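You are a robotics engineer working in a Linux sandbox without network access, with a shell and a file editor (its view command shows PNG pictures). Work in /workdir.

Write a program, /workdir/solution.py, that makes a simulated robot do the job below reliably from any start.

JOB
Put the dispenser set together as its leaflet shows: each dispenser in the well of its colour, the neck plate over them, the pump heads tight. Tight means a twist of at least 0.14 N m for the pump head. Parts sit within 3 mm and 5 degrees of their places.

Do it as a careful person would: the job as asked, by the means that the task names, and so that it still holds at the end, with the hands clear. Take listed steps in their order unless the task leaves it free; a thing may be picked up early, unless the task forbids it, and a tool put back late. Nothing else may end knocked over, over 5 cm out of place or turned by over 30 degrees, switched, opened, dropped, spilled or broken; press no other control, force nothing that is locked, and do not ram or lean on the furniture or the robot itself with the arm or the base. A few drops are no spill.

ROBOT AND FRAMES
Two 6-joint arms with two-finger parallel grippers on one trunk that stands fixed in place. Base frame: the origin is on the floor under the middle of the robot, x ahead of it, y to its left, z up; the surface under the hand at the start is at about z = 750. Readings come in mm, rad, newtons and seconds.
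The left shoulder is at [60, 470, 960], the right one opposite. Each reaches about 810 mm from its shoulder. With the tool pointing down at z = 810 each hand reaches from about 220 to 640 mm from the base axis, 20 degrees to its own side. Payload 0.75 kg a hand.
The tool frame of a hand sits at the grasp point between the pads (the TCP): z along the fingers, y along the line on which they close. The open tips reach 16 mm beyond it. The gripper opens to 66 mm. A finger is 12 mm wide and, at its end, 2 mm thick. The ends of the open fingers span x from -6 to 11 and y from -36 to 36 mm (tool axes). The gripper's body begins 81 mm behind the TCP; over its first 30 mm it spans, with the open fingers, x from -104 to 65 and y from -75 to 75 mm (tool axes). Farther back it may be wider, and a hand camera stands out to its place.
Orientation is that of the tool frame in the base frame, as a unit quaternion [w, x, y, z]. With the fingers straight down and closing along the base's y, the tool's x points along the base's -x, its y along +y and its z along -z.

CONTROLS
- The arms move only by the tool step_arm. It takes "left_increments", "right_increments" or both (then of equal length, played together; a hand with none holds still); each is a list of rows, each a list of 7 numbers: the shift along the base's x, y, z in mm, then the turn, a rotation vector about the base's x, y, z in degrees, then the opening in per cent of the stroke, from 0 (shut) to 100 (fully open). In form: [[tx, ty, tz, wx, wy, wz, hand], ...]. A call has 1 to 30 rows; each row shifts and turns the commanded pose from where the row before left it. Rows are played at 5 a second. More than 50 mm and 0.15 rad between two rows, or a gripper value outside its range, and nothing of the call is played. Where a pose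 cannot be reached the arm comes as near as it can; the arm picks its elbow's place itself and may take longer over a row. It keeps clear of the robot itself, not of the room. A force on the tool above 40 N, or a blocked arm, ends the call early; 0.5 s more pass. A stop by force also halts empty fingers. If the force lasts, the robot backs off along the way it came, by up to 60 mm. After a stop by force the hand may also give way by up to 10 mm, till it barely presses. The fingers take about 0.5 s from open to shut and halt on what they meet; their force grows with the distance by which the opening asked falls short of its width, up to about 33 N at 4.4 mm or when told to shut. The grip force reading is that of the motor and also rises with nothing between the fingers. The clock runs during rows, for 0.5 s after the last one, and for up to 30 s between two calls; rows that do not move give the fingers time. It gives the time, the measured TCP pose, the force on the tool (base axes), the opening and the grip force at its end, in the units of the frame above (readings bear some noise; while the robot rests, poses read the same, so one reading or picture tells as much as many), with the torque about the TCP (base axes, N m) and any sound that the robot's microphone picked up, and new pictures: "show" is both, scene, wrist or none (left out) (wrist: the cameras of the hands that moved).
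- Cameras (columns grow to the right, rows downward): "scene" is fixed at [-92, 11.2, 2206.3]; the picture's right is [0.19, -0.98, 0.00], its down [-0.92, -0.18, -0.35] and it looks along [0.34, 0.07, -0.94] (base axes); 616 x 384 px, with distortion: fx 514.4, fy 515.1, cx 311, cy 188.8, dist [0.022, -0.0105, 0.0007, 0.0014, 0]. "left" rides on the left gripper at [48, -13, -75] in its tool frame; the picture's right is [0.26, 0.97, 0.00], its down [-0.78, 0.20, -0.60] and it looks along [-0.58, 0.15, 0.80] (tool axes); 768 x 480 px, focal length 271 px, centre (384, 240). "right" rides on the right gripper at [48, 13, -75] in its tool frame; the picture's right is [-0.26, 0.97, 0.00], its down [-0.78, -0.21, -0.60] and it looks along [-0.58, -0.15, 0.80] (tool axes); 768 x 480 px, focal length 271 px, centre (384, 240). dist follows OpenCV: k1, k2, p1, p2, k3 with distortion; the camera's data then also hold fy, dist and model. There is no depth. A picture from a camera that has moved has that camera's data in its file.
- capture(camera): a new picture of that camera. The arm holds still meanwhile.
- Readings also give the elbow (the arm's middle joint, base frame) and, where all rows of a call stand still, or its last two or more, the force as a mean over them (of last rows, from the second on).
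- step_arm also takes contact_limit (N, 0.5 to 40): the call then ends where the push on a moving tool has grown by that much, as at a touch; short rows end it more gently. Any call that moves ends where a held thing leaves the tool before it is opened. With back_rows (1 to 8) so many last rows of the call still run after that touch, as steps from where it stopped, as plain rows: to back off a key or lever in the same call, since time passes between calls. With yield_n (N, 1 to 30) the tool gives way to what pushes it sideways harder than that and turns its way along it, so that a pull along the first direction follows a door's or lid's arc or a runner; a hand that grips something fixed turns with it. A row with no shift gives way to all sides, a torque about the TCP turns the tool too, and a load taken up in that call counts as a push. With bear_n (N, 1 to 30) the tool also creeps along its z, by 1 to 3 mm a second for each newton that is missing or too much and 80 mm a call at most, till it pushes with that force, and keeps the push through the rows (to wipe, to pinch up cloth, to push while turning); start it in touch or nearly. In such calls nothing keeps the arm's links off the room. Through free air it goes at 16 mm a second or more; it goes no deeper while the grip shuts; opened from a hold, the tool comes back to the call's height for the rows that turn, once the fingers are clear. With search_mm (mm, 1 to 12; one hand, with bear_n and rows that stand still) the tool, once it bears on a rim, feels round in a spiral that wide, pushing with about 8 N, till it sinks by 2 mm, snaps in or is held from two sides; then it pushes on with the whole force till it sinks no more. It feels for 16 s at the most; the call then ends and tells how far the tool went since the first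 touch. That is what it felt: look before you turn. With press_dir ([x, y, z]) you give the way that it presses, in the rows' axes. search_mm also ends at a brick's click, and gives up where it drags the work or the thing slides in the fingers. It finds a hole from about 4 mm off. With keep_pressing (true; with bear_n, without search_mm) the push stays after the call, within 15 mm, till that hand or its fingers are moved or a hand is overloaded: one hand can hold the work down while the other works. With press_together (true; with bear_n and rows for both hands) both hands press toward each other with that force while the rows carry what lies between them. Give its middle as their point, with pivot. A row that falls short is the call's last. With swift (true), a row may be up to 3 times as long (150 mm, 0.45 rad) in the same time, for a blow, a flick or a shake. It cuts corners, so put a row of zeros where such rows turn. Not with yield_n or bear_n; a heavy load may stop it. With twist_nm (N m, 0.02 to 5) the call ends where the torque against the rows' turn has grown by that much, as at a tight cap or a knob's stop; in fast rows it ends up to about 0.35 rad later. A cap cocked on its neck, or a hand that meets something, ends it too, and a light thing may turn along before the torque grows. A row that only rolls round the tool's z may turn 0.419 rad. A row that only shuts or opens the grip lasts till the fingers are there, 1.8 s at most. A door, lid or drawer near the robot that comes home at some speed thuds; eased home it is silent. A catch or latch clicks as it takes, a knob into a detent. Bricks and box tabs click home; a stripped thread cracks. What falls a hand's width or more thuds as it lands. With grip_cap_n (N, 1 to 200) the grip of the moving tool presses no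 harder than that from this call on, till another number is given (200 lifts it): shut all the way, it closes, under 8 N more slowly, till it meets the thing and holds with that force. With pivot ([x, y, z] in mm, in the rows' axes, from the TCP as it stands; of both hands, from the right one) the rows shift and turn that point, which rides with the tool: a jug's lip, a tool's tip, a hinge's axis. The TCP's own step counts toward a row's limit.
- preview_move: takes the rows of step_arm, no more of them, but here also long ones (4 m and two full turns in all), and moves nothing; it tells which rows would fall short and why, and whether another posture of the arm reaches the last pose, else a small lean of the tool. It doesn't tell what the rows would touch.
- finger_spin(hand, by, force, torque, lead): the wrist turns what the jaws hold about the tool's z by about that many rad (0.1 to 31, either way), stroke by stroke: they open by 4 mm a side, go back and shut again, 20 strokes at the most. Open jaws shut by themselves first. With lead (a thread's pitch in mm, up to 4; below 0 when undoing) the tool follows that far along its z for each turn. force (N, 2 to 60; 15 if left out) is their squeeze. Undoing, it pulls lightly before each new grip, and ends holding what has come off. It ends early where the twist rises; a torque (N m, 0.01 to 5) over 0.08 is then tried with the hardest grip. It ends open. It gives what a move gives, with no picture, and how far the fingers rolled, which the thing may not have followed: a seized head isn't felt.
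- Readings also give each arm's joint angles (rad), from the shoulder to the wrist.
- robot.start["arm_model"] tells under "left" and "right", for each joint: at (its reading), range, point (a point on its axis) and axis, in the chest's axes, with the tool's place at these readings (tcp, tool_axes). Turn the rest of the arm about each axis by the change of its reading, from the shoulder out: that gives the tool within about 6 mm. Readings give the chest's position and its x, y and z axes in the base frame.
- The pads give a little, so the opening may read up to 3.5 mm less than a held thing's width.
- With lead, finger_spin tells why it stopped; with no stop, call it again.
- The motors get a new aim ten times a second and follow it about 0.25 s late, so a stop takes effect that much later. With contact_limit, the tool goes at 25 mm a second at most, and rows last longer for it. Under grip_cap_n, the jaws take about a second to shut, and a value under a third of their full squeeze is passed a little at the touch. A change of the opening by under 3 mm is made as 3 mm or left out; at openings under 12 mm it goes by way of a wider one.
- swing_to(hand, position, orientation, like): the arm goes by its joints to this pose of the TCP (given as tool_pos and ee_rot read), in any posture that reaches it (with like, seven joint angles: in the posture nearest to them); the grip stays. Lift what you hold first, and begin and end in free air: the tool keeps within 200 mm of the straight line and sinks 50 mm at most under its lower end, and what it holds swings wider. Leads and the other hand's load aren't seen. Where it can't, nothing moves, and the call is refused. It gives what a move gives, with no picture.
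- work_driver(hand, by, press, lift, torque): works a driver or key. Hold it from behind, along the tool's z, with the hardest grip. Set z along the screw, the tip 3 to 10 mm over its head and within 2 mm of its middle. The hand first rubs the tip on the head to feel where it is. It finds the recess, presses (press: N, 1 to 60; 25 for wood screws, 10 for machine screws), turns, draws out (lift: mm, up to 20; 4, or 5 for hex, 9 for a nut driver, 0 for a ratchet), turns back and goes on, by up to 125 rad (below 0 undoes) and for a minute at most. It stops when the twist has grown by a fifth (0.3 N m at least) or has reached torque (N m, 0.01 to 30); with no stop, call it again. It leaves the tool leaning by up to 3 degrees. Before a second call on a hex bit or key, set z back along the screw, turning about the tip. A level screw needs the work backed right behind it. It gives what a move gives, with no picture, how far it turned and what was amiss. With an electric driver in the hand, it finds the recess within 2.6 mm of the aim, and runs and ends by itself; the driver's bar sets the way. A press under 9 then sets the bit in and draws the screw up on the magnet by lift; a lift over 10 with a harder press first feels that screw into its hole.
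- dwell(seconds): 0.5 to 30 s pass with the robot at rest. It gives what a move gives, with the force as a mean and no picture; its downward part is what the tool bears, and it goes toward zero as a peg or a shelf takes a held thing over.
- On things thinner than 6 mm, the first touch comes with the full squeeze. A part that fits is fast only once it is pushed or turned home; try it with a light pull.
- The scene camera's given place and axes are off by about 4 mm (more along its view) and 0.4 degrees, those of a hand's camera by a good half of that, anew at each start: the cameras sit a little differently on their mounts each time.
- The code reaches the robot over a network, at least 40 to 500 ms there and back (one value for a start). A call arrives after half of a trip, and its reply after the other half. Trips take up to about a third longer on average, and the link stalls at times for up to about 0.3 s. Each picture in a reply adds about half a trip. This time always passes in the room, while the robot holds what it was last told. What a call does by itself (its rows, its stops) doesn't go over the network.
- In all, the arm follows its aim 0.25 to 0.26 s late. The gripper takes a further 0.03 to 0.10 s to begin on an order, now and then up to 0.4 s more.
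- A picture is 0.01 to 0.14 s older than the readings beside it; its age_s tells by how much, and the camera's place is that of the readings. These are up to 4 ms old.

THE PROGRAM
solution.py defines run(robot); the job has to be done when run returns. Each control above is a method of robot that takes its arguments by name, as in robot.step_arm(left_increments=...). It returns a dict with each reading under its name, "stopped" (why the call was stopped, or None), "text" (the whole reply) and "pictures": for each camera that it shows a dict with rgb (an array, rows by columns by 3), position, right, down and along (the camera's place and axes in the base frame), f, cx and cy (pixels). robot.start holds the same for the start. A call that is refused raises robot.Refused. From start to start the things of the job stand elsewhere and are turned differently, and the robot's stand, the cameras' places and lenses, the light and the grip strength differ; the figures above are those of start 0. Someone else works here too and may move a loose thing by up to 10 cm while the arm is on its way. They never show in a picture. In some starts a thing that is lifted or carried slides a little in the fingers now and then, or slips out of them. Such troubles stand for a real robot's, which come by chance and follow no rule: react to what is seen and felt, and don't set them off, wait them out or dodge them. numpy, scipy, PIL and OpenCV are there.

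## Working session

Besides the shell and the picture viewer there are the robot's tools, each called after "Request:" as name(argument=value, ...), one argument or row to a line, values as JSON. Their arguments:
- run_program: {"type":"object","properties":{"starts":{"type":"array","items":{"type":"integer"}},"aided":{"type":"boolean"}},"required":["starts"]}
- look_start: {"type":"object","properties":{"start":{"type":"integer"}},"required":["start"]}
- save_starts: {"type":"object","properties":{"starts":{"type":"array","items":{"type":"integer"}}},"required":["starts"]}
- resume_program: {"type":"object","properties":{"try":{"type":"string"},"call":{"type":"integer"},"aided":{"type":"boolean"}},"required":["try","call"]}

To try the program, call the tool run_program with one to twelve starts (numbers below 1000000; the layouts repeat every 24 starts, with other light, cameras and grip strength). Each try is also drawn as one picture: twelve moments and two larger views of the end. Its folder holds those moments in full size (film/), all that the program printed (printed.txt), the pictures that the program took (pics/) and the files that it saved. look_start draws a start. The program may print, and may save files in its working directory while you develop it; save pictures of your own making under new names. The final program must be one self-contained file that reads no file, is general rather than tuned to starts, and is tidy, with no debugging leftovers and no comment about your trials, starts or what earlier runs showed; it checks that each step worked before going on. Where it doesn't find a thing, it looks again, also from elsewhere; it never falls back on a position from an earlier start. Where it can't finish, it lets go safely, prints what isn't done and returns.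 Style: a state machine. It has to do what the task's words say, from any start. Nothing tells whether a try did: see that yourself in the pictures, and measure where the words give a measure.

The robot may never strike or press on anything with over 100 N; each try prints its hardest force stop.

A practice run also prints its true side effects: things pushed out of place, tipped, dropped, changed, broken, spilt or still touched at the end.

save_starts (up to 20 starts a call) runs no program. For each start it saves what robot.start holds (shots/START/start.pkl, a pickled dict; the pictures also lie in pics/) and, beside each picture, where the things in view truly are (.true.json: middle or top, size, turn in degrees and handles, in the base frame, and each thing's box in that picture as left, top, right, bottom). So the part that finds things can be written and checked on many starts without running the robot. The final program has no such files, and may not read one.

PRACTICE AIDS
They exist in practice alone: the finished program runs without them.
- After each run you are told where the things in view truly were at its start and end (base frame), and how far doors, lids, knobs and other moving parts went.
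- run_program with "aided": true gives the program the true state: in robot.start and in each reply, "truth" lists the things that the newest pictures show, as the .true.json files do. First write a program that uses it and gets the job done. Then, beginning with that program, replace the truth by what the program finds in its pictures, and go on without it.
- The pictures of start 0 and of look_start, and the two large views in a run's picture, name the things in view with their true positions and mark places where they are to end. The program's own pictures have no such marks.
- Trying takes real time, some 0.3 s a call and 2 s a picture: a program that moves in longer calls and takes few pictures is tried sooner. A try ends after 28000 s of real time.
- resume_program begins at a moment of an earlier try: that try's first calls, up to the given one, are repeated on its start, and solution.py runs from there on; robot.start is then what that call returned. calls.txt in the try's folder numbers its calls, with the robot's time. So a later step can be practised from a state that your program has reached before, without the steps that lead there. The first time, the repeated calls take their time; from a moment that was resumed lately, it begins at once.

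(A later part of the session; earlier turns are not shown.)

```bash
cd /workdir && cat src/k_plan.py
```

```text
# ---------------------------------------------------------------- planning

Move = collections.namedtuple("Move", "merit arm part hold width opening origin goal use")

RUN_UP = 8.0  # the drop over which a part is brought into line
UPRIGHT_REACH = 568.0  # how far from its shoulder a hand works well pointing straight down
HANDY = 24.0  # the merit below which a move is cramped


def best_of(moves):
    return max(filter(None, moves), key=lambda move: move.merit, default=None)


class Planner:
    """Chooses arms, holds and goals that are in reach and leave the most room."""

    def __init__(self, arms, room):
        self.arms, self.room = arms, room
        self.random = np.random.default_rng(0)
        self.margin, self.moved = 3.0, []

    def sift(self, side, stations, openings, costs, bodies, least):
        """The indices, merits and clearances of candidates in reach that have the least room at all their stations."""
        joints, least_ease = inverse(side, stations[0]), 0.07 if self.margin > 2 else 0.04
        merits = -3 * (abs(joints[:, 3]) - 1.3).clip(0) - 12 * (0.95 - joints[:, 2]).clip(0) - costs
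        order = np.argsort(-merits + self.random.normal(0, 5, len(merits)))
        order = order[(leeway(joints[order]) > least_ease) & (stations[0][order, 2, 2] < -0.15)][:5000]
        joints = inverse(side, np.array([tools[order] for tools in stations]))
        ease = leeway(joints).min(0)
        space = np.where(ease > least_ease, 30.0, least)
        for postures, coarseness in [(joints[0], 11), (joints[0], 3), *zip(joints, itertools.repeat(1))]:
            space[np.cumsum(space > least) > 200 * coarseness ** 1.35] = least
            for opening in np.unique(openings):
                live = (space > least) & (openings[order] == opening)
                space[live] = np.minimum(space[live], self.room.arm_space(
                    side, postures[live], hand_balls(opening)[::coarseness], bodies, grazing=True))
        merits = merits[order] + 30 * np.minimum(ease, 0.25) + np.interp(space, (0, 3, 7, 20), (-10, 0, 10, 15))
        return order[space > least], merits[space > least], space[space > least]

    def grasps(self, arm, part, starts, use):
        """Moves, still without a goal, by which the arm can take the part at one of the poses.

        Where few are found, the search closes in on those with the most room.
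        """
        draws = self.random.random((7, 30000))
        for allowance in (5, 2, 0):
            holds, widths, costs = part.grips(draws, use)
            origins = starts[(draws[5] * len(starts)).astype(int)]
            openings = np.minimum(widths + 9 + 5 * np.floor(3 * draws[6]), FULL_OPENING)
            tools = origins @ inv(holds)
            stations = [*(backed(tools, distance) for distance in (0, 15, 32, APPROACH)), shifted(tools, 45 * Z)]
            order, merits, space = self.sift(arm.side, stations, openings, costs - 0.4 * (openings - widths),
                                             self.room.known(part), self.margin - allowance)
            for width in np.unique(widths):
                balls = hand_balls(width)
                squeeze = part.at(pose()).distance(apply(inv(holds[order]), balls[:, :3])) - 2 * balls[:, 3].clip(0, 4)
                space[(squeeze.min(1) < -0.5) & (widths[order] == width)] = -np.inf
            if np.sum(space > self.margin) > 60 or not len(order):
                break
            best = self.random.choice(order[np.argsort(-space)[:40]], 2000)
            draws = (draws[:, best] + self.random.normal(0, 0.03, (7, len(best)))).clip(0, 0.999)
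        return [Move(merit, arm, part, holds[i], widths[i], openings[i], origins[i], None, use)
                for i, merit in zip(order[space > self.margin], merits[space > self.margin])]

    def pairings(self, grasps, goals, bonus):
        """Moves that pair an arm's grasps with goals at which it can let go."""
        if not grasps or not len(goals):
            return []
        merits, (arm, *_), (part, *_), holds, widths, *_, (use, *_) = zip(*grasps)
        i, j = np.divmod(self.random.permutation(len(grasps) * len(goals))[:40000], len(goals))
        tools = goals[j] @ inv(np.array(holds))[i]
        rise = {Use.SEAT: part.STOPS[0] + RUN_UP, Use.CARRY: 30, Use.DRAG: 5}[use]
        stations = [backed(tools, distance) for distance in (0, 20, APPROACH)]
        stations += [shifted(tools, share * rise * Z) for share in (0.5, 1)]
        costs = -np.take(merits, i) - bonus[j]
        if use is Use.DRAG:
            costs += self.drag_costs(arm.side, part, tools, goals[j], np.array(holds)[i])
        order, merits, _ = self.sift(arm.side, stations, np.minimum(np.take(widths, i) + RELEASE, FULL_OPENING),
                                     costs, self.room.known(part), self.margin)
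        return [grasps[i[k]]._replace(merit=merit, goal=goals[j[k]]) for k, merit in zip(order, merits)]

    def drag_costs(self, side, part, tools, goals, holds):
        """A drag is best made by the leading end, and without turning the arm's soft base."""
        starts = part.pose @ inv(holds)
        leading = np.sum(unit(starts[:, :2, 3] - part.place[:2]) * unit((goals - part.pose)[:, :2, 3]), 1)
        return 150 * abs(inverse(side, tools) - inverse(side, starts))[:, 0] - 6 * leading

    def moves(self, part, use, goals, bonus, starts=None):
        """Ways for either arm to bring a part, from its pose or one of those given, to a goal."""
        starts = part.pose[None] if starts is None else starts
        return [move for arm in self.arms if len(starts) and len(goals)
                for move in self.pairings(self.grasps(arm, part, starts, use), goals, bonus)]

    def by_way_of(self, moves, use, ends):
        """The best of the moves after which the part can be taken anew and brought to one of the ends."""
        onward = moves and best_of(self.moves(moves[0].part, use, np.array([move.goal for move in moves]),
                                              np.array([move.merit for move in moves]), ends))
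        return onward and best_of(move for move in moves if np.array_equal(move.goal, onward.goal))

    def free_seats(self, part):
        """Seats and their merits; of the necks, the middle one is best taken first."""
        seats = self.room.seats(part)
        for other in self.room.known(part):
            if self.room.on_neck(other):
                seats = seats[norm(seats[:, :3, 3] - other.place, axis=1) > 30]
        return seats, -0.05 * norm((seats - self.room.caddy.pose)[:, :2, 3], axis=1)

    def on_board(self, part, axes, rim, count):
        """Random poses of a part resting on the board with the given axes, turned any way."""
        board = self.room.board
        turned = pose(axes=spin(2, self.random.uniform(-np.pi, np.pi, count)) @ axes)
        points = apply(turned, part.corners)
        limit = board.extent[:2] - rim
        low, high = -limit - points[..., :2].min(1), limit - points[..., :2].max(1)
        places = np.c_[low + (high - low) * self.random.random((count, 2)), -points[..., 2].min(1)]
        return board.pose @ shifted(turned, places)

    def free_spots(self, part):
        """Poses on the board with room round them, and their merits; a lying bottle is best stood up."""
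        roll, attitudes = heading(part.pose[2]), [np.eye(3)]
        if isinstance(part, Pump):
            attitudes = spin(1, -np.pi / 2) @ spin(2, np.array([-25, 0, 25]) * DEG - roll)
        elif isinstance(part, Bottle) and part.pose[2, 2] < 0.8:
            attitudes.append(spin(1, -np.pi / 2) @ spin(2, wrap(roll, np.pi / 2) - roll))
        spots = np.vstack([self.on_board(part, axes, 20 if isinstance(part, Pump) else 8, 4000 // len(attitudes))
                           for axes in attitudes])
        space = self.room.space(shifted(spots, 3 * Z), part.balls[::3], self.room.known(part), grazing=True)
        bonus = 0.4 * space.clip(0, 45) + 25 * spots[:, 2, 2] - 8 * angle(spots[:, 2, :3], part.pose[2, :3])
        return spots[space > 10], bonus[space > 10]

    def to_seat(self, part):
        return best_of(self.moves(part, Use.SEAT, *self.free_seats(part)))

    def aside(self, part):
        return best_of(self.moves(part, Use.CARRY, *self.free_spots(part)))

    def toward_seat(self, part):
        """A move that lays a part better for its seat, or that at least draws a bottle out of a tight place."""
        spots, bonus = self.free_spots(part)
        move = self.by_way_of(self.moves(part, Use.CARRY, spots, bonus), Use.SEAT, self.free_seats(part)[0])
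        if move or not isinstance(part, Bottle) or part.pose[2, 2] > 0.5:
            return move
        steps = self.random.uniform(-1, 1, (900, 6)) * [110, 110, 0, 0, 0, 70 * DEG]
        steps[:, :2] *= self.random.uniform(0.2, 1, (900, 1))
        goals = np.array([nudged(part.pose, step) for step in steps])
        return self.by_way_of(self.drags(part, goals, -0.05 * np.array([*map(size, steps)])), Use.CARRY, spots)

    def swept(self, part, goal):
        return np.array([nudged(part.pose, share * gap(part.pose, goal)) for share in np.linspace(0, 1, 11)])

    def drags(self, part, goals, bonus):
        """Moves that draw a part straight over the surface that it rests on."""
        room = self.room
        others = room.known(*room.assembly().parts) if part is room.caddy else room.known(part)
        ways = np.array([self.swept(part, goal) for goal in goals]).reshape(-1, 11, 4, 4)
        space = room.space(shifted(ways, 12 * Z), part.balls[::2], others, grazing=True)
        ground = room.height(apply(ways, part.corners)).min(-1)
        free = ((space > np.linspace(-3, 12, 11)) & (ground > ground[:, :1].clip(None, 0) - 1.5)).all(1)
        return self.moves(part, Use.DRAG, goals[free], (bonus + 0.2 * space[:, -1].clip(0, 45))[free])

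    def overreach(self, caddies):
        """By how much the farthest well lies beyond the reach of an upright hand."""
        wells = apply(caddies, lattice(WELLS, [0], [0]))
        return np.min([stretch(side, wells) for side in SIDES], 0).max(-1) - UPRIGHT_REACH

    def stands(self):
        """Poses of the caddy with all wells in reach, the handiest first, and their merits."""
        room, caddy = self.room, self.room.caddy
        goals = self.on_board(caddy, np.eye(3), 6, 40000)
        goals = goals[self.overreach(goals) < -8]
        wells = apply(goals, lattice(WELLS, [0], [100]))
        bonus = (-0.12 * norm(wells - apply(caddy.pose, lattice(WELLS, [0], [100])), axis=2).max(1)
                 - 0.2 * self.overreach(goals).clip(-25) + 0.1 * room.terrain.distance(wells).min(1).clip(0, 130)
                 - 0.1 * np.max([stretch(side, wells) for side in SIDES], (0, 2)).clip(690))
        order = np.argsort(-bonus + self.random.normal(0, 4, len(bonus)))[:300]
        return goals[order], bonus[order]

    def restand(self, parts):
        """Of a few unlike slides of the set, the one that leaves the most parts a way on, after their count."""
        room, caddy, tried = self.room, self.room.caddy, []
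        moves = self.drags(caddy, *self.stands())
        while moves and len(tried) < 6 and all(ways < len(parts) for ways, _ in tried):
            move = best_of(moves)
            moves = [other for other in moves if size(gap(other.goal, move.goal)) > 30]
            room.shift(caddy, move.goal)
            tried.append((sum(self.onward(part) is not None for part in parts), move))
            room.shift(caddy, move.origin)
        return max(tried, key=lambda item: item[0], default=(0, None))

    def with_load(self, move):
        """The move again, else one aside, for the part as it now lies in the fingers; or None."""
        part, grasp = move.part, move._replace(merit=0, hold=move.arm.hold)
        goals = self.free_seats(part) if move.use is Use.SEAT else (move.goal[None], np.zeros(1))
        for self.margin in (3.0, 0.5):
            for again in filter(None, [best_of(self.pairings([grasp], *goals))]):
                return again
        return best_of(self.pairings([grasp._replace(use=Use.CARRY)], *self.free_spots(part)))

    def still_works(self, move):
        """Whether the move can be brought to its end although the part may have shifted in the fingers."""
        self.margin, grasp = 0.5, move._replace(hold=move.arm.hold)
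        return size(gap(move.hold, grasp.hold)) < 5 or bool(self.pairings([grasp], move.goal[None], np.zeros(1)))

    def straddle(self, arm, pump, width):
        """The upright tool pose round a pump head's collar or top, clear of the nozzles, with the longest stroke."""
        room = self.room
        turns = heading(pump.pose[:3, 0]) + np.add.outer((0, 180), (-10, 0, 10)).ravel() * DEG
        level = (25 if width == Pump.COLLAR else 49.5) + np.clip(room.offset(pump)[2], -THREAD_LENGTH, 6)
        tools = pose(apply(room.seat(pump), level * Z), spin(2, turns) @ DOWN)
        rolls = inverse(arm.side, tools)[:, 5]
        space = room.space(tools, hand_balls(width + RELEASE), [other for other in room.pumps if other is not pump])
        return tools[np.argmin(np.where(rolls > LOWEST[5] + 0.12, rolls - space.clip(None, 3), np.inf))]

    def burdens(self, part):
        """The loose pieces that lie on or over a part."""
        def over(other):
            points = apply(other.pose, other.balls[:, :3])
            return any(part.distance(points - drop * Z).min() < min(part.distance(points).min() - 1, 1)
                       for drop in (3, 7, 12, 18, 24, 30))

        return [other for other in self.room.loose() if other.place[2] > part.place[2] and over(other)]

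    def make_room(self, part, poses, plan):
        """A move aside of a loose piece that lies near the part's poses and keeps the plan from working."""
        points = apply(poses, part.balls[:, :3])
        near = {other: other.distance(points).min() for other in self.room.loose() if other is not part}
        hidden, culprit = {}, None
        for other in sorted(near, key=near.get):
            if not culprit and near[other] < 100:
                hidden[other], other.pose = other.pose, None
                culprit = plan() and other
        for other in hidden:
            other.pose = hidden[other]
        return culprit and self.aside((self.burdens(culprit) or [culprit])[0])

    def onward(self, part):
        """The move to the part's seat, unless that is so cramped that a detour is better."""
        move = self.to_seat(part)
        return move if move and (move.merit > HANDY or part in self.moved) else self.toward_seat(part) or move

    def options(self):
        """Moves that bring the job on, from the most direct to those that only make room."""
        room = self.room
        due = [part for part in room.loose() if type(part) is type(room.loose()[0])]
        free = [part for part in due if not self.burdens(part)]
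        if isinstance(due[0], Pump) and self.overreach(room.caddy.pose) > 0:
            yield self.restand(free)[1]
            goals, bonus = self.stands()
            yield self.make_room(room.caddy, np.r_[[room.caddy.pose], goals[:5]],
                                 functools.partial(self.drags, room.caddy, goals, bonus))
            return
        if isinstance(due[0], Pump):
            yield best_of(move for move in map(self.to_seat, free) if move and move.merit > HANDY)
        side = min(SIDES, key=lambda side: sum(stretch(side, part.place) for part in due))
        free.sort(key=lambda part: (part.pose[2, 2] > 0.5, -stretch(side, room.seat(part)[:3, 3])))
        yield from map(self.onward, free)
        for part in due:
            yield from map(self.aside, self.burdens(part))
            yield self.make_room(part, part.pose, functools.partial(self.onward, part))
        yield from (self.aside(part) for part in free if part not in self.moved[-2:])
        if self.margin < 3:
            ways, move = self.restand(free)
            yield move if ways else None
        if self.margin < 1:
            yield from map(self.aside, free)

    def next_move(self):
        for self.margin in (3.0, 2.0, 0.5, -1.0):
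            for move in filter(None, self.options()):
                self.moved.append(move.part)
                return move
        raise Setback("no part can be moved safely")
```

```bash
cd /workdir && cat src/l_job.py && cat src/h_room.py && cat dev/wrap.py
```

```text
# ------------------------------------------------------- the state machine

State = enum.Enum("State", "SURVEY CHOOSE PICK LIFT CARRY LOWER RELEASE SLIDE SETTLE SCREW CHECK "
                           "RECOVER LOOK_AGAIN PUT_BACK GIVE_UP END")

# For a number of last readings, the mean twist (N m) over that of turning freely that means tight.
TIGHT_TWISTS = {1: 0.24, 3: 0.19, 6: 0.135}
MOST_SETBACKS, MOST_STATES, MOST_ATTEMPTS = 25, 350, 3


class Job:
    """Each state is a method that does one step, checks it and names the next state."""

    def __init__(self, robot):
        self.robot, self.room, calibration = robot, Room(), Calibration()
        self.arms = [Arm(robot, side, calibration, self.room) for side in SIDES]
        self.arms[0].other, self.arms[1].other = self.arms[::-1]
        self.eyes = Eyes(self.arms, self.room, calibration)
        self.planner = Planner(self.arms, self.room)
        self.move = self.taken_at = self.pump = None
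        self.tight, self.setbacks, self.attempts = set(), 0, 0

    def run(self, state=State.SURVEY):
        for count in itertools.count():
            if state is State.END:
                return
            if count > MOST_STATES or self.setbacks > MOST_SETBACKS:
                state = State.GIVE_UP
            try:
                state = getattr(self, state.name.lower())()
            except (Setback, self.robot.Refused) as trouble:
                print(f"{state.name}: {trouble}")
                self.setbacks += 3 if state in (State.SURVEY, State.LOOK_AGAIN) else 1
                state = State.END if state is State.GIVE_UP else State.RECOVER

    def glance(self):
        return [arm.look() for arm in self.arms]

    def survey(self):
        self.eyes.take_stock(self.eyes.survey(self.glance()))
        return State.CHOOSE

    def choose(self):
        room = self.room
        self.tight &= {room.well_under(pump) for pump in room.pumps if room.on_neck(pump)}
        for self.pump in room.pumps:
            if room.on_neck(self.pump) and room.well_under(self.pump) not in self.tight:
                self.eyes.inspect(self.eyes.nearer_arm(self.pump), self.pump)
                return State.SCREW if room.sits(self.pump) else State.SETTLE
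        if not room.loose():
            return State.CHECK
        self.move, self.attempts = self.planner.next_move(), 0
        return State.PICK

    def grasp(self):
        """The move's grasp on the part as it is now known to lie; a pump head's roll makes no odds."""
        at = self.move.part.pose
        if isinstance(self.move.part, Pump):
            at = pose(at[:3, 3], frame(at[:3, 2], self.move.origin[:3, 1]))
        return at @ inv(self.move.hold)

    def pick(self):
        move, arm, part = self.move, self.move.arm, self.move.part
        views = self.eyes.inspect(arm, part)
        if size(gap(move.origin @ inv(move.hold), self.grasp())) > 5:
            self.setbacks += 0.2
            return State.CHOOSE
        arm.asked_opening = move.opening
        arm.travel(backed(self.grasp(), APPROACH))
        view = arm.look()
        self.eyes.confirm(part, view)
        self.eyes.keep_track(views + [view], part)
        if arm.glide(self.grasp()) > 5:
            raise Setback(f"the hand did not get to the {part.name}")
        arm.take(part, move.width)
        self.taken_at = arm.tool
        return State.SLIDE if move.use is Use.DRAG else State.LIFT

    def lift(self):
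        arm = self.move.arm
        self.attempts += 1
        arm.lift()
        self.eyes.measure_hold(arm, [arm.look()])
        move = self.attempts <= MOST_ATTEMPTS and self.planner.with_load(self.move)
        self.move = move or self.move
        return State.CARRY if move else State.PUT_BACK

    def over_goal(self, rise):
        return shifted(self.move.goal, rise * Z) @ inv(self.move.arm.hold)

    def stops(self):
        return self.move.part.STOPS if self.move.use is Use.SEAT else Part.STOPS

    def carry(self):
        """Brings the load over its goal, and the other hand's camera to where it sees it go down."""
        arm, part, stops = self.move.arm, self.move.part, self.stops()
        arm.other.park()
        arm.travel(self.over_goal(stops[0] + RUN_UP))
        arm.claims = [self.over_goal(0), backed(self.over_goal(0), APPROACH)]
        low = self.over_goal(stops[-1])
        screens = [*self.room.known(), *arm_bodies(arm.side, low, arm.opening)]
        self.eyes.examine(arm.other, apply(self.move.goal, part.RIM), screens, [(low @ arm.mount)[:3, 3]], margin=45)
        return State.LOWER

    def sight(self):
        """Measures the load and its seat with both cameras."""
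        move, views = self.move, self.glance()
        self.eyes.measure_hold(move.arm, views)
        if move.use is Use.SEAT:
            self.move = move._replace(goal=self.eyes.sight_seat(move.part, move.goal, views))

    def lower(self):
        """Lines the load up and lets it down; if it meets something on the way, it is lifted for a new try."""
        arm, part = self.move.arm, self.move.part
        for rise in self.stops():
            for _ in range(3):
                if arm.glide(self.over_goal(rise + RUN_UP), tolerance=2) > 8:
                    return State.LIFT
                self.sight()
                if not self.planner.still_works(self.move):
                    return State.LIFT
                if norm(arm.miss(self.over_goal(rise + RUN_UP))[0]) < 4:
                    break
            arm.glide(self.over_goal(rise), tolerance=0.9)
        if arm.glide(self.over_goal(2.5 if self.move.use is Use.SEAT else 1.5), stride=8, tolerance=1.4) < 8:
            return State.RELEASE
        self.eyes.measure_hold(arm, self.glance())
        arrived = self.room.caught(part) or norm(part.place - self.move.goal[:3, 3]) < 6
        return State.RELEASE if arrived else State.LIFT

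    def release(self):
        """Lets go; a piece that has caught on its seat's rim is first shoved to and fro."""
        room, arm, part, width = self.room, self.move.arm, self.move.part, self.move.width
        if self.move.use is Use.SEAT:
            arm.grip(width + 6)
            arm.load = None
            for _ in range(3):
                if self.eyes.refit(part, self.glance(), freedom(2, 3, 4)) > FAIR and room.sits(part):
                    break
                arm.jiggle(width)
            arm.grip(width + RELEASE)
        arm.let_go()
        views = self.glance()
        if self.eyes.refit(part, views, freedom(4, 4)) > GOOD:
            self.eyes.keep_track(views)
        else:
            self.eyes.inspect(arm, part)
        return State.CHOOSE

    def slide(self):
        """Draws the set, or a bottle that cannot be lifted where it lies, to a better place."""
        arm, part = self.move.arm, self.move.part
        arm.load = None
        if arm.drag(shifted(self.move.goal, 3 * Z) @ inv(arm.hold)) > 12:
            self.setbacks += 1
        where = arm.tool @ arm.hold
        self.room.shift(part, shifted(where, (part.pose - where)[2, 3] * Z))
        arm.let_go()
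        self.eyes.inspect(arm, part)
        return State.CHOOSE

    def straddle(self, width):
        """Brings the fingers down on both sides of the pump head's collar or of its top."""
        arm = self.eyes.nearer_arm(self.pump)
        tool = self.planner.straddle(arm, self.pump, width)
        arm.asked_opening = width + RELEASE
        arm.travel(backed(tool, 45))
        self.eyes.confirm(self.pump, arm.look())
        if arm.glide(tool, tolerance=0.9) > 5:
            raise Setback("the hand did not get round the pump head")
        return arm

    def settle(self):
        """Shoves a cocked pump head to and fro, so that it drops onto its thread."""
        arm = self.straddle(Pump.COLLAR)
        arm.grip(Pump.COLLAR + 6)
        arm.jiggle(Pump.COLLAR)
        arm.let_go()
        self.setbacks += 0.5
        return State.CHOOSE

    def stroke(self, twists):
        """Turns the pump head by its top as far as the wrist goes; tells whether it got tight."""
        pump, arm = self.pump, self.straddle(Pump.HEAD)
        arm.pinch(pump, Pump.HEAD)
        start, extra, tight = arm.joints[5], np.ones(1), False
        while not tight and arm.joints[5] < HIGHEST[5] - 0.2:
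            twists.append(arm.roll(min(0.25 if extra[-1] < 0.08 else 0.1, HIGHEST[5] - 0.12 - arm.joints[5])))
            extra = np.r_[np.zeros(6), twists] - np.clip(np.median(twists[:12]), 0, 0.06)
            tight = any(extra[-count:].mean() > twist for count, twist in TIGHT_TWISTS.items())
        arm.roll(-0.02)
        turn = start - arm.joints[5]
        pump.pose = pump.pose @ pose(turn * THREAD_PITCH / (2 * np.pi) * Z, spin(2, turn))
        arm.let_go()
        return tight

    def screw(self):
        """Screws a pump head down till it is tight, and sees that it has sunk along its thread."""
        twists = []
        for _ in range(6):
            tight = self.stroke(twists)
            if tight or self.room.offset(self.pump)[2] < -THREAD_LENGTH - 1:
                self.eyes.inspect(self.eyes.nearer_arm(self.pump), self.pump)
            if not self.room.sits(self.pump):
                break
            if tight and self.room.offset(self.pump)[2] < -THREAD_LENGTH / 2:
                self.tight.add(self.room.well_under(self.pump))
                return State.CHOOSE
        raise Setback("the pump head did not screw down tight")

    def check(self):
        room = self.room
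        views = [view for arm in self.arms for view in self.eyes.look_at(room.plate, arm)]
        self.eyes.keep_track(views, room.caddy, room.plate, *room.pumps)
        if self.undone():
            raise Setback("; ".join(self.undone()))
        for arm in self.arms:
            arm.park()
        print("The dispenser set is put together.")
        return State.END

    def recover(self):
        """Brings the hands clear, and first a part that is being carried back to where it was."""
        for arm in self.arms:
            arm.claims = []
            if arm.load in self.room.loose():
                arm.grip(0)
                if arm.holding():
                    return State.PUT_BACK
                arm.load.pose = None
            if arm.asked_opening < FULL_OPENING:
                arm.let_go()
        return State.SURVEY if self.eyes.cloud is None else State.LOOK_AGAIN

    def look_again(self):
        self.room.unsure = True
        for arm in self.arms:
            arm.withdraw()
        self.eyes.take_stock(self.eyes.tour_board())
        return State.CHOOSE

    def put_back(self):
        arm = self.move.arm
        arm.withdraw()
        arm.other.park()
        arm.travel(shifted(self.taken_at, 45 * Z))
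        arm.glide(self.taken_at, stride=6, tolerance=1.5)
        arm.let_go()
        self.move.part.pose = self.move.origin
        self.setbacks += 0.5
        return State.LOOK_AGAIN

    def undone(self):
        return ([f"a {part.name} is not in its place" for part in self.room.pieces if not self.room.sits(part)]
                + ["a pump head is not tight"] * (len(WELLS) - len(self.tight)))

    def give_up(self):
        print("Not done: " + "; ".join(self.undone() or ["the last check"]))
        if any(arm.holding() for arm in self.arms):
            self.put_back()
        for arm in self.arms:
            if arm.asked_opening < FULL_OPENING:
                arm.let_go()
            arm.park()
        return State.END


def run(robot):
    Job(robot).run()
# -------------------------------------------------------------- the room

# Heights of the parts' origins over the caddy's when they sit; a pump head before it is screwed down.
SEAT_HEIGHT = {Bottle: 43.0, Plate: 79.0, Pump: 84.0}
THREAD_PITCH, THREAD_LENGTH = 3.0, 6.0


class Room:
    """What is known of the things on the table, and how much space they leave."""

    def __init__(self):
        self.board, self.caddy, self.plate = Board(), Caddy(), Plate()
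        self.bottles = [Bottle(colour) for colour in COLOURS]
        self.pumps = [Pump() for _ in WELLS]
        self.pieces = [*self.bottles, self.plate, *self.pumps]
        self.parts = [self.board, self.caddy, *self.pieces]
        self.terrain = Terrain()
        self.surveyed, self.labelled, self.unsure = False, False, True

    def known(self, *but):
        return [part for part in self.parts if part.pose is not None and part not in but]

    def seats(self, part):
        """The poses at which a piece sits in the set, whether they are free or not."""
        wells, count = {Bottle: ([part.well], 4), Plate: ([0], 2), Pump: (WELLS, 24)}[type(part)]
        return self.caddy.pose @ np.array([pose([x, 0, SEAT_HEIGHT[type(part)]], spin(2, 2 * np.pi * k / count))
                                           for x in wells for k in range(count)])

    def seat(self, part):
        """The seat nearest to the piece."""
        return min(self.seats(part), key=lambda seat: norm(gap(part.pose, seat) * [1, 1, 1, 10, 10, 10]))

    def niches(self, part):
        """Poses at which a part sits in or round others that are known."""
        if part is self.caddy:
            return [bottle.pose @ pose(axes=spin(2, turn)) @ pose([x, 0, -SEAT_HEIGHT[Bottle]])
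                    for bottle in self.known(self.board, self.plate, *self.pumps)
                    if abs(apply(inv(self.board.pose), bottle.place)[2] - 64) < 4
                    for turn in (0, np.pi / 2) for x in WELLS]
        if self.caddy.pose is None or part is self.board:
            return []
        holes = [self.board.pose @ pose([205, y, 56]) for y in Board.HOLES if part in self.pumps]
        return [*self.seats(part)[::24], *holes]

    def offset(self, part):
        """The step from a piece's nearest seat to where it is; endless while either is unknown."""
        if part.pose is None or self.caddy.pose is None:
            return np.full(6, np.inf)
        return gap(self.seat(part), part.pose)

    def sits(self, part):
        """Whether a piece is in its seat, which leaves it hardly any play; a pump head, straight on a thread."""
        off = self.offset(part)
        if isinstance(part, Pump):
            return norm(off[:2]) < 4.5 and -12 < off[2] < 4 and norm(off[3:5]) < 6.5 * DEG
        return norm(off[:2]) < 6 and abs(off[2]) < 5 and norm(off[3:]) < 6.5 * DEG

    def caught(self, part):
        """Whether a piece is so far into its seat that it can be let go; a pump head may be cocked on the rim."""
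        off = self.offset(part)
        shift, turn = (10, norm(off[3:5]) / 25) if isinstance(part, Pump) else (2.5, norm(off[3:]) / 6)
        return self.sits(part) or (norm(off[:2]) < shift and -12 < off[2] < part.CAUGHT and turn < DEG)

    def on_neck(self, part):
        return isinstance(part, Pump) and self.caught(part)

    def well_under(self, pump):
        return round(apply(inv(self.caddy.pose), self.seat(pump)[:3, 3])[0])

    def covered(self):
        return self.bottles if self.sits(self.plate) else []

    def assembly(self):
        return Group(self.known(self.board, *self.loose()), self.caddy.pose, "caddy")

    def whole(self, part):
        """The part with all that it holds."""
        return self.assembly() if part is self.caddy else Group([part], part.pose)

    def loose(self):
        return [part for part in self.known(self.board, self.caddy, *self.covered())
                if not self.sits(part) and not self.on_neck(part)]

    def shift(self, part, where):
        """Notes a part's new pose; the caddy stays level and takes along all that it holds."""
        if part is not self.caddy:
            part.pose = where
            return
        motion = pose(where[:3, 3], frame(self.board.pose[:3, 2], where[:3, 1])) @ np.linalg.inv(part.pose)
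        for member in self.assembly().parts:
            member.pose = motion @ member.pose

    def height(self, points):
        """How far points are over the board or table, or, while unsure, over what may stand there."""
        if self.unsure:
            return points[..., 2] - (TABLE_Z + 135)
        local = apply(inv(self.board.pose), points)
        return local[..., 2] + np.clip((abs(local[..., :2]) - self.board.extent[:2]).max(-1) - 3, 0, 8)

    def space(self, tools, balls, bodies, grazing=False):
        """The least distance from everything of balls that ride on each tool pose.

        When grazing, mere points may come close to the board and table.
        """
        points = apply(tools, balls[:, :3])
        height = self.height(points) * np.where(grazing & (balls[:, 3] == 0), 60, 1)
        distance = np.minimum(height, self.terrain.distance(points))
        for body in [PLATFORM, *bodies]:
            distance = np.minimum(distance, (body.block if body is self.board else body).distance(points))
        return (distance - balls[:, 3]).min(-1)

    def arm_space(self, side, joints, balls, bodies, grazing=False):
        """The same for arm postures, with the forearm."""
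        tools, points, axes = chain(side, joints)
        forearms = pose(points[..., 2, :], frame(axes[..., 3, :], axes[..., 2, :]))
        sleeve = np.array([(0, 0, z, 45) for z in np.linspace(0, FOREARM, 7)])
        return np.minimum(self.space(tools, balls, bodies, grazing), self.space(forearms, sleeve, bodies))




# ======== DEV wrapper: logs, snapshots
import pickle, time, traceback, os, sys
np.set_printoptions(precision=1, suppress=True, linewidth=220)
class D: f=None; calls=0; truth={}; job=None; views=[]; servo=[]; n=0; off=np.zeros(3); t0=time.time(); sim=0; crops=[]; reg=[]
def log(*a):
    D.f = D.f or open('log.txt','w'); D.f.write(' '.join(map(str,a))+'\n'); D.f.flush()
print = lambda *a: log('PRINT',*a)
NAME={'work board':'work board','caddy':'dispenser caddy','teal dispenser':'shampoo dispenser','orange dispenser':'shower gel dispenser','purple dispenser':'body lotion dispenser','neck plate':'neck plate','pump head':'pump head'}
def terr(p):
    c=apply(p.pose,[4.5,0,0] if p.name=='pump head' else [0,0,27] if p.name=='work board' else [0,0,0])-D.off
    L=D.truth.get(NAME.get(p.name))
    if not L: return ''
    t=min(L,key=lambda t:norm(c-t['centre'])); return f"err{c-t['centre']} tilt {angle(p.pose[:3,2],Z)/DEG:.1f}/{t['tilt']} z{t['centre'][2]}"
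class Bot:
    def __init__(s,r): s.r=r; s.start=r.start; s.Refused=r.Refused
    def __getstate__(s): return {}
    def seen(s,r):
        D.calls+=1; D.sim=r.get('time_s',D.sim); by={}
        for t in r.get('truth') or []: by.setdefault(t['name'],[]).append(t)
        D.truth.update(by)
        if r.get('stopped') or any(not l.startswith(('left_','right_','chest','time','taken','left joints','right joints','hardest','stops so','head pan')) for l in r['text'].strip().split('\n')): log('  STOP',D.calls,r.get('stopped'),' | '.join(l for l in r['text'].split('\n') if not l.startswith(('left_','right_','chest','time','left joints','right joints','hardest','stops so','head pan')))[:400])
        for k in r:
            if 'sound' in k or 'heard' in k: log('  SOUND',D.calls,k,r[k])
        return r
    def step_arm(s,**k): return s.seen(s.r.step_arm(**k))
    def capture(s,**k): return s.seen(s.r.capture(**k))
def hook(cls,name,after=None,before=None):
    f=getattr(cls,name)
    def g(self,*a,**k):
        c=before(self,*a,**k) if before else None
        r=f(self,*a,**k)
        if after: after(self,r,c,*a,**k)
        return r
    setattr(cls,name,g)
def crop(v,p,txt):
    im=(255*(v.rgb[...,::-1]/255.)**.6).astype('u1'); c=v.project(p.place); k=float(np.clip(norm(v.eye-p.place)*100/(norm(p.extent)*v.f),.5,3))
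    if p.name=='neck': c=v.project(apply(p.pose,58*Z)); k=norm(v.eye-apply(p.pose,58*Z))*4/v.f
    im=cv2.warpAffine(im,np.float32([[k,0,130-k*c[0]],[0,k,110-k*c[1]]]),(260,220))
    P,_=p.outline(v.eye); P=P[v.sees(P,D.job.room.known(*[q for q in D.job.room.parts if q.name==p.name],*getattr(p,'parts',[])))&~p.hides(P,v.eye,-.2)]
    for u in (v.project(P)-c)*k+[130,110]: cv2.circle(im,tuple(np.round(u).clip(-999,999).astype(int).tolist()),0,(0,255,0),-1)
    if p.name=='pump head': cv2.circle(im,tuple(np.round((v.project(apply(p.pose,[24,0,43]))-c)*k+[130,110]).clip(-999,999).astype(int).tolist()),4,(0,0,255),-1)
    cv2.putText(im,txt,(2,12),0,.4,(0,0,255)); return im
def flush():
    for i in range(0,len(D.crops),30):
        L=D.crops[i:i+30]; L=L+[L[0]*0]*(-len(L)%6); cv2.imwrite(f'fits{i//30}.jpg',np.vstack([np.hstack(L[j:j+6]) for j in range(0,len(L),6)]))
    pickle.dump(D.servo,open('servo.pkl','wb'))
def enter(name):
    def b(job):
        log(f'== {name} call {D.calls} sim {D.sim} real {time.time()-D.t0:.0f} cpu {time.process_time():.0f}')
        if name!='survey':
            cal=job.eyes.calibration; keep=cal.views,cal.features,cal.links,job.room.terrain.field; cal.views,cal.features,cal.links,job.room.terrain.field=[],[],[],None
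            pickle.dump((name,job,D.off,D.calls),open(f'snap{D.calls}.pkl','wb')); cal.views,cal.features,cal.links,job.room.terrain.field=keep
    return b
for st in State:
    if st.name!='END': hook(Job,st.name.lower(),before=enter(st.name.lower()))
_fit=fit
def fit(part,views,*a,**k):
    p0=part.pose; q=_fit(part,views,*a,**k); who=sys._getframe(1).f_code.co_name
    if who=='best_fit': who=sys._getframe(2).f_code.co_name
    if who=='look':
        g=gap(p0,part.pose); D.reg.append((q,norm(g[:3]),norm(g[3:])/DEG))
        if q<.5 or norm(g[:3])>3: log(f'   reg q{q:.2f} d{g[:3]}{g[3:]/DEG} #{D.calls}')
    elif who!='appraise':
        g=gap(p0,part.pose); main=who!='refit' or (D.job.move and D.job.move.part.name==part.name and D.job.move.part.pose is not None and norm(D.job.move.part.place-part.place)<30)
        if main or q<.58 or size(g)>2.5: log(f'   fit {who} {part.name} n{len(views)} q{q:.2f} d{g[:3]}{g[3:]/DEG}',terr(part))
        if main or q<.55: D.crops+=[crop(v,part,f'{D.calls} {who} {q:.2f}') for v in views[:2]]
    return q
def lm(m):
    if not m: return 'None'
    a,b=m.origin@inv(m.hold),m.goal@inv(m.hold)
    return f'{m.arm.side} {m.part.name} merit {m.merit:.0f} w{m.width:.0f}/{m.opening:.0f} from {m.origin[:3,3]} tilt {angle(a[:3,2],-Z)/DEG:.0f} to {m.goal[:3,3]} tilt {angle(b[:3,2],-Z)/DEG:.0f} at {inv(m.hold)[:3,3]}'
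hook(Planner,'next_move',lambda s,r,c: log('  plan',s.margin,lm(r)))
hook(Planner,'with_load',lambda s,r,c,*a: log('  replan',s.margin,lm(r)))
hook(Arm,'glide',lambda s,r,c,t,**k: log(f'   glide {s.side[0]} {c[2]:.0f}mm to {t[:3,3]} calls {D.calls-c[0]} left {r:.1f} dF {s.force-c[1]} o{s.opening:.1f} #{D.calls}'),lambda s,t,**k:(D.calls,s.force,size(gap(s.tool,t))))
hook(Arm,'play',lambda s,r,c,*a,**k: D.servo.append((D.calls,s.side,(a[0][-1],s.lead),s.read,s.force,s.torque,s.opening,s.load and s.load.name,sys._getframe(2).f_code.co_name)))
hook(Arm,'roll',lambda s,r,c,t: D.f.write(f' {r*100:.0f}'))
def stock(s,r,c,views):
    if 'dispenser caddy' in D.truth and not D.off.any(): D.off=s.room.caddy.place-D.truth['dispenser caddy'][0]['centre']
    log('  stock doubt',round(s.calibration.doubt,2),'off',D.off,getattr(s,'label_merit',0))
    for p in s.room.known(): log('   ',p.name,p.place,terr(p))
def dump(s,views):
    if os.path.exists('/workdir/tmp/DUMP'):
        V=[copy.copy(v) for v in views]
        for v in V: v.rgb=cv2.imencode('.png',v.rgb)[1]; v.clear=cv2.imencode('.png',v.clear)[1]
        pickle.dump((V,s.cloud,[p.pose for p in s.room.parts]),open(f'stock{D.calls}.pkl','wb'))
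hook(Eyes,'take_stock',stock,dump)
_v=Arm.view
def _view(s,p):
    v=_v(s,p); v.call=D.calls; return v
Arm.view=_view
import types
_m=types.ModuleType('sol'); sys.modules['sol']=_m
for _k,_c in list(globals().items()):
    if isinstance(_c,type) and _c.__module__==Job.__module__ and _c is not Job: _c.__module__='sol'; setattr(_m,_k,_c)
Job.__module__=Move.__module__='sol'; _m.Job=Job; _m.Move=Move
def restore(path,bot=None):
    name,job,D.off,D.calls=pickle.load(open(path,'rb')); job.robot=bot
    for a in job.arms: a.robot=bot; a.__dict__.setdefault('lead',np.eye(6)[1]); a.__dict__.setdefault('goal',a.read); a.__dict__.setdefault('bias',pose()); a.__dict__.setdefault('aimed',np.zeros(6))
    job.room.__dict__.setdefault('surveyed',True); job.room.__dict__.setdefault('labelled',job.room.surveyed); job.planner.__dict__.setdefault('moved',[])
    job.room.terrain.build(job.eyes.cloud,job.room.board,[]); D.job=job
    return name,job
def run(robot):
    bot=Bot(robot)
    try:
        if robot.start['time_s']>1:
            name,job=restore(open('/workdir/tmp/RESUME').read().strip(),bot); job.run(State[name.upper()])
        else:
            D.job=Job(bot); D.job.run()
    except Exception: log(traceback.format_exc())
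    if D.reg: log('reg',(np.percentile(D.reg,[10,50,90],axis=0).T*[[100],[1],[10]]).ravel())
    log(f'== END call {D.calls} sim {D.sim} real {time.time()-D.t0:.0f} cpu {time.process_time():.0f}'); flush()
hook(Job,'stroke',lambda s,r,c,*a: log(f'\n  stroke tight {r} o{c} z{s.room.offset(s.pump)[2]:.1f}'),lambda s,*a:round(s.room.offset(s.pump)[2],1))
hook(Job,'screw',lambda s,r,c: log(f'  screwed z{s.room.offset(s.pump)[2]:.1f}',terr(s.pump)))
hook(Arm,'drag',lambda s,r,c,t: log(f'   drag {s.side[0]} {c[1]:.0f}mm calls {D.calls-c[0]} left {r:.1f}'),lambda s,t:(D.calls,size(gap(s.tool,t))))
```

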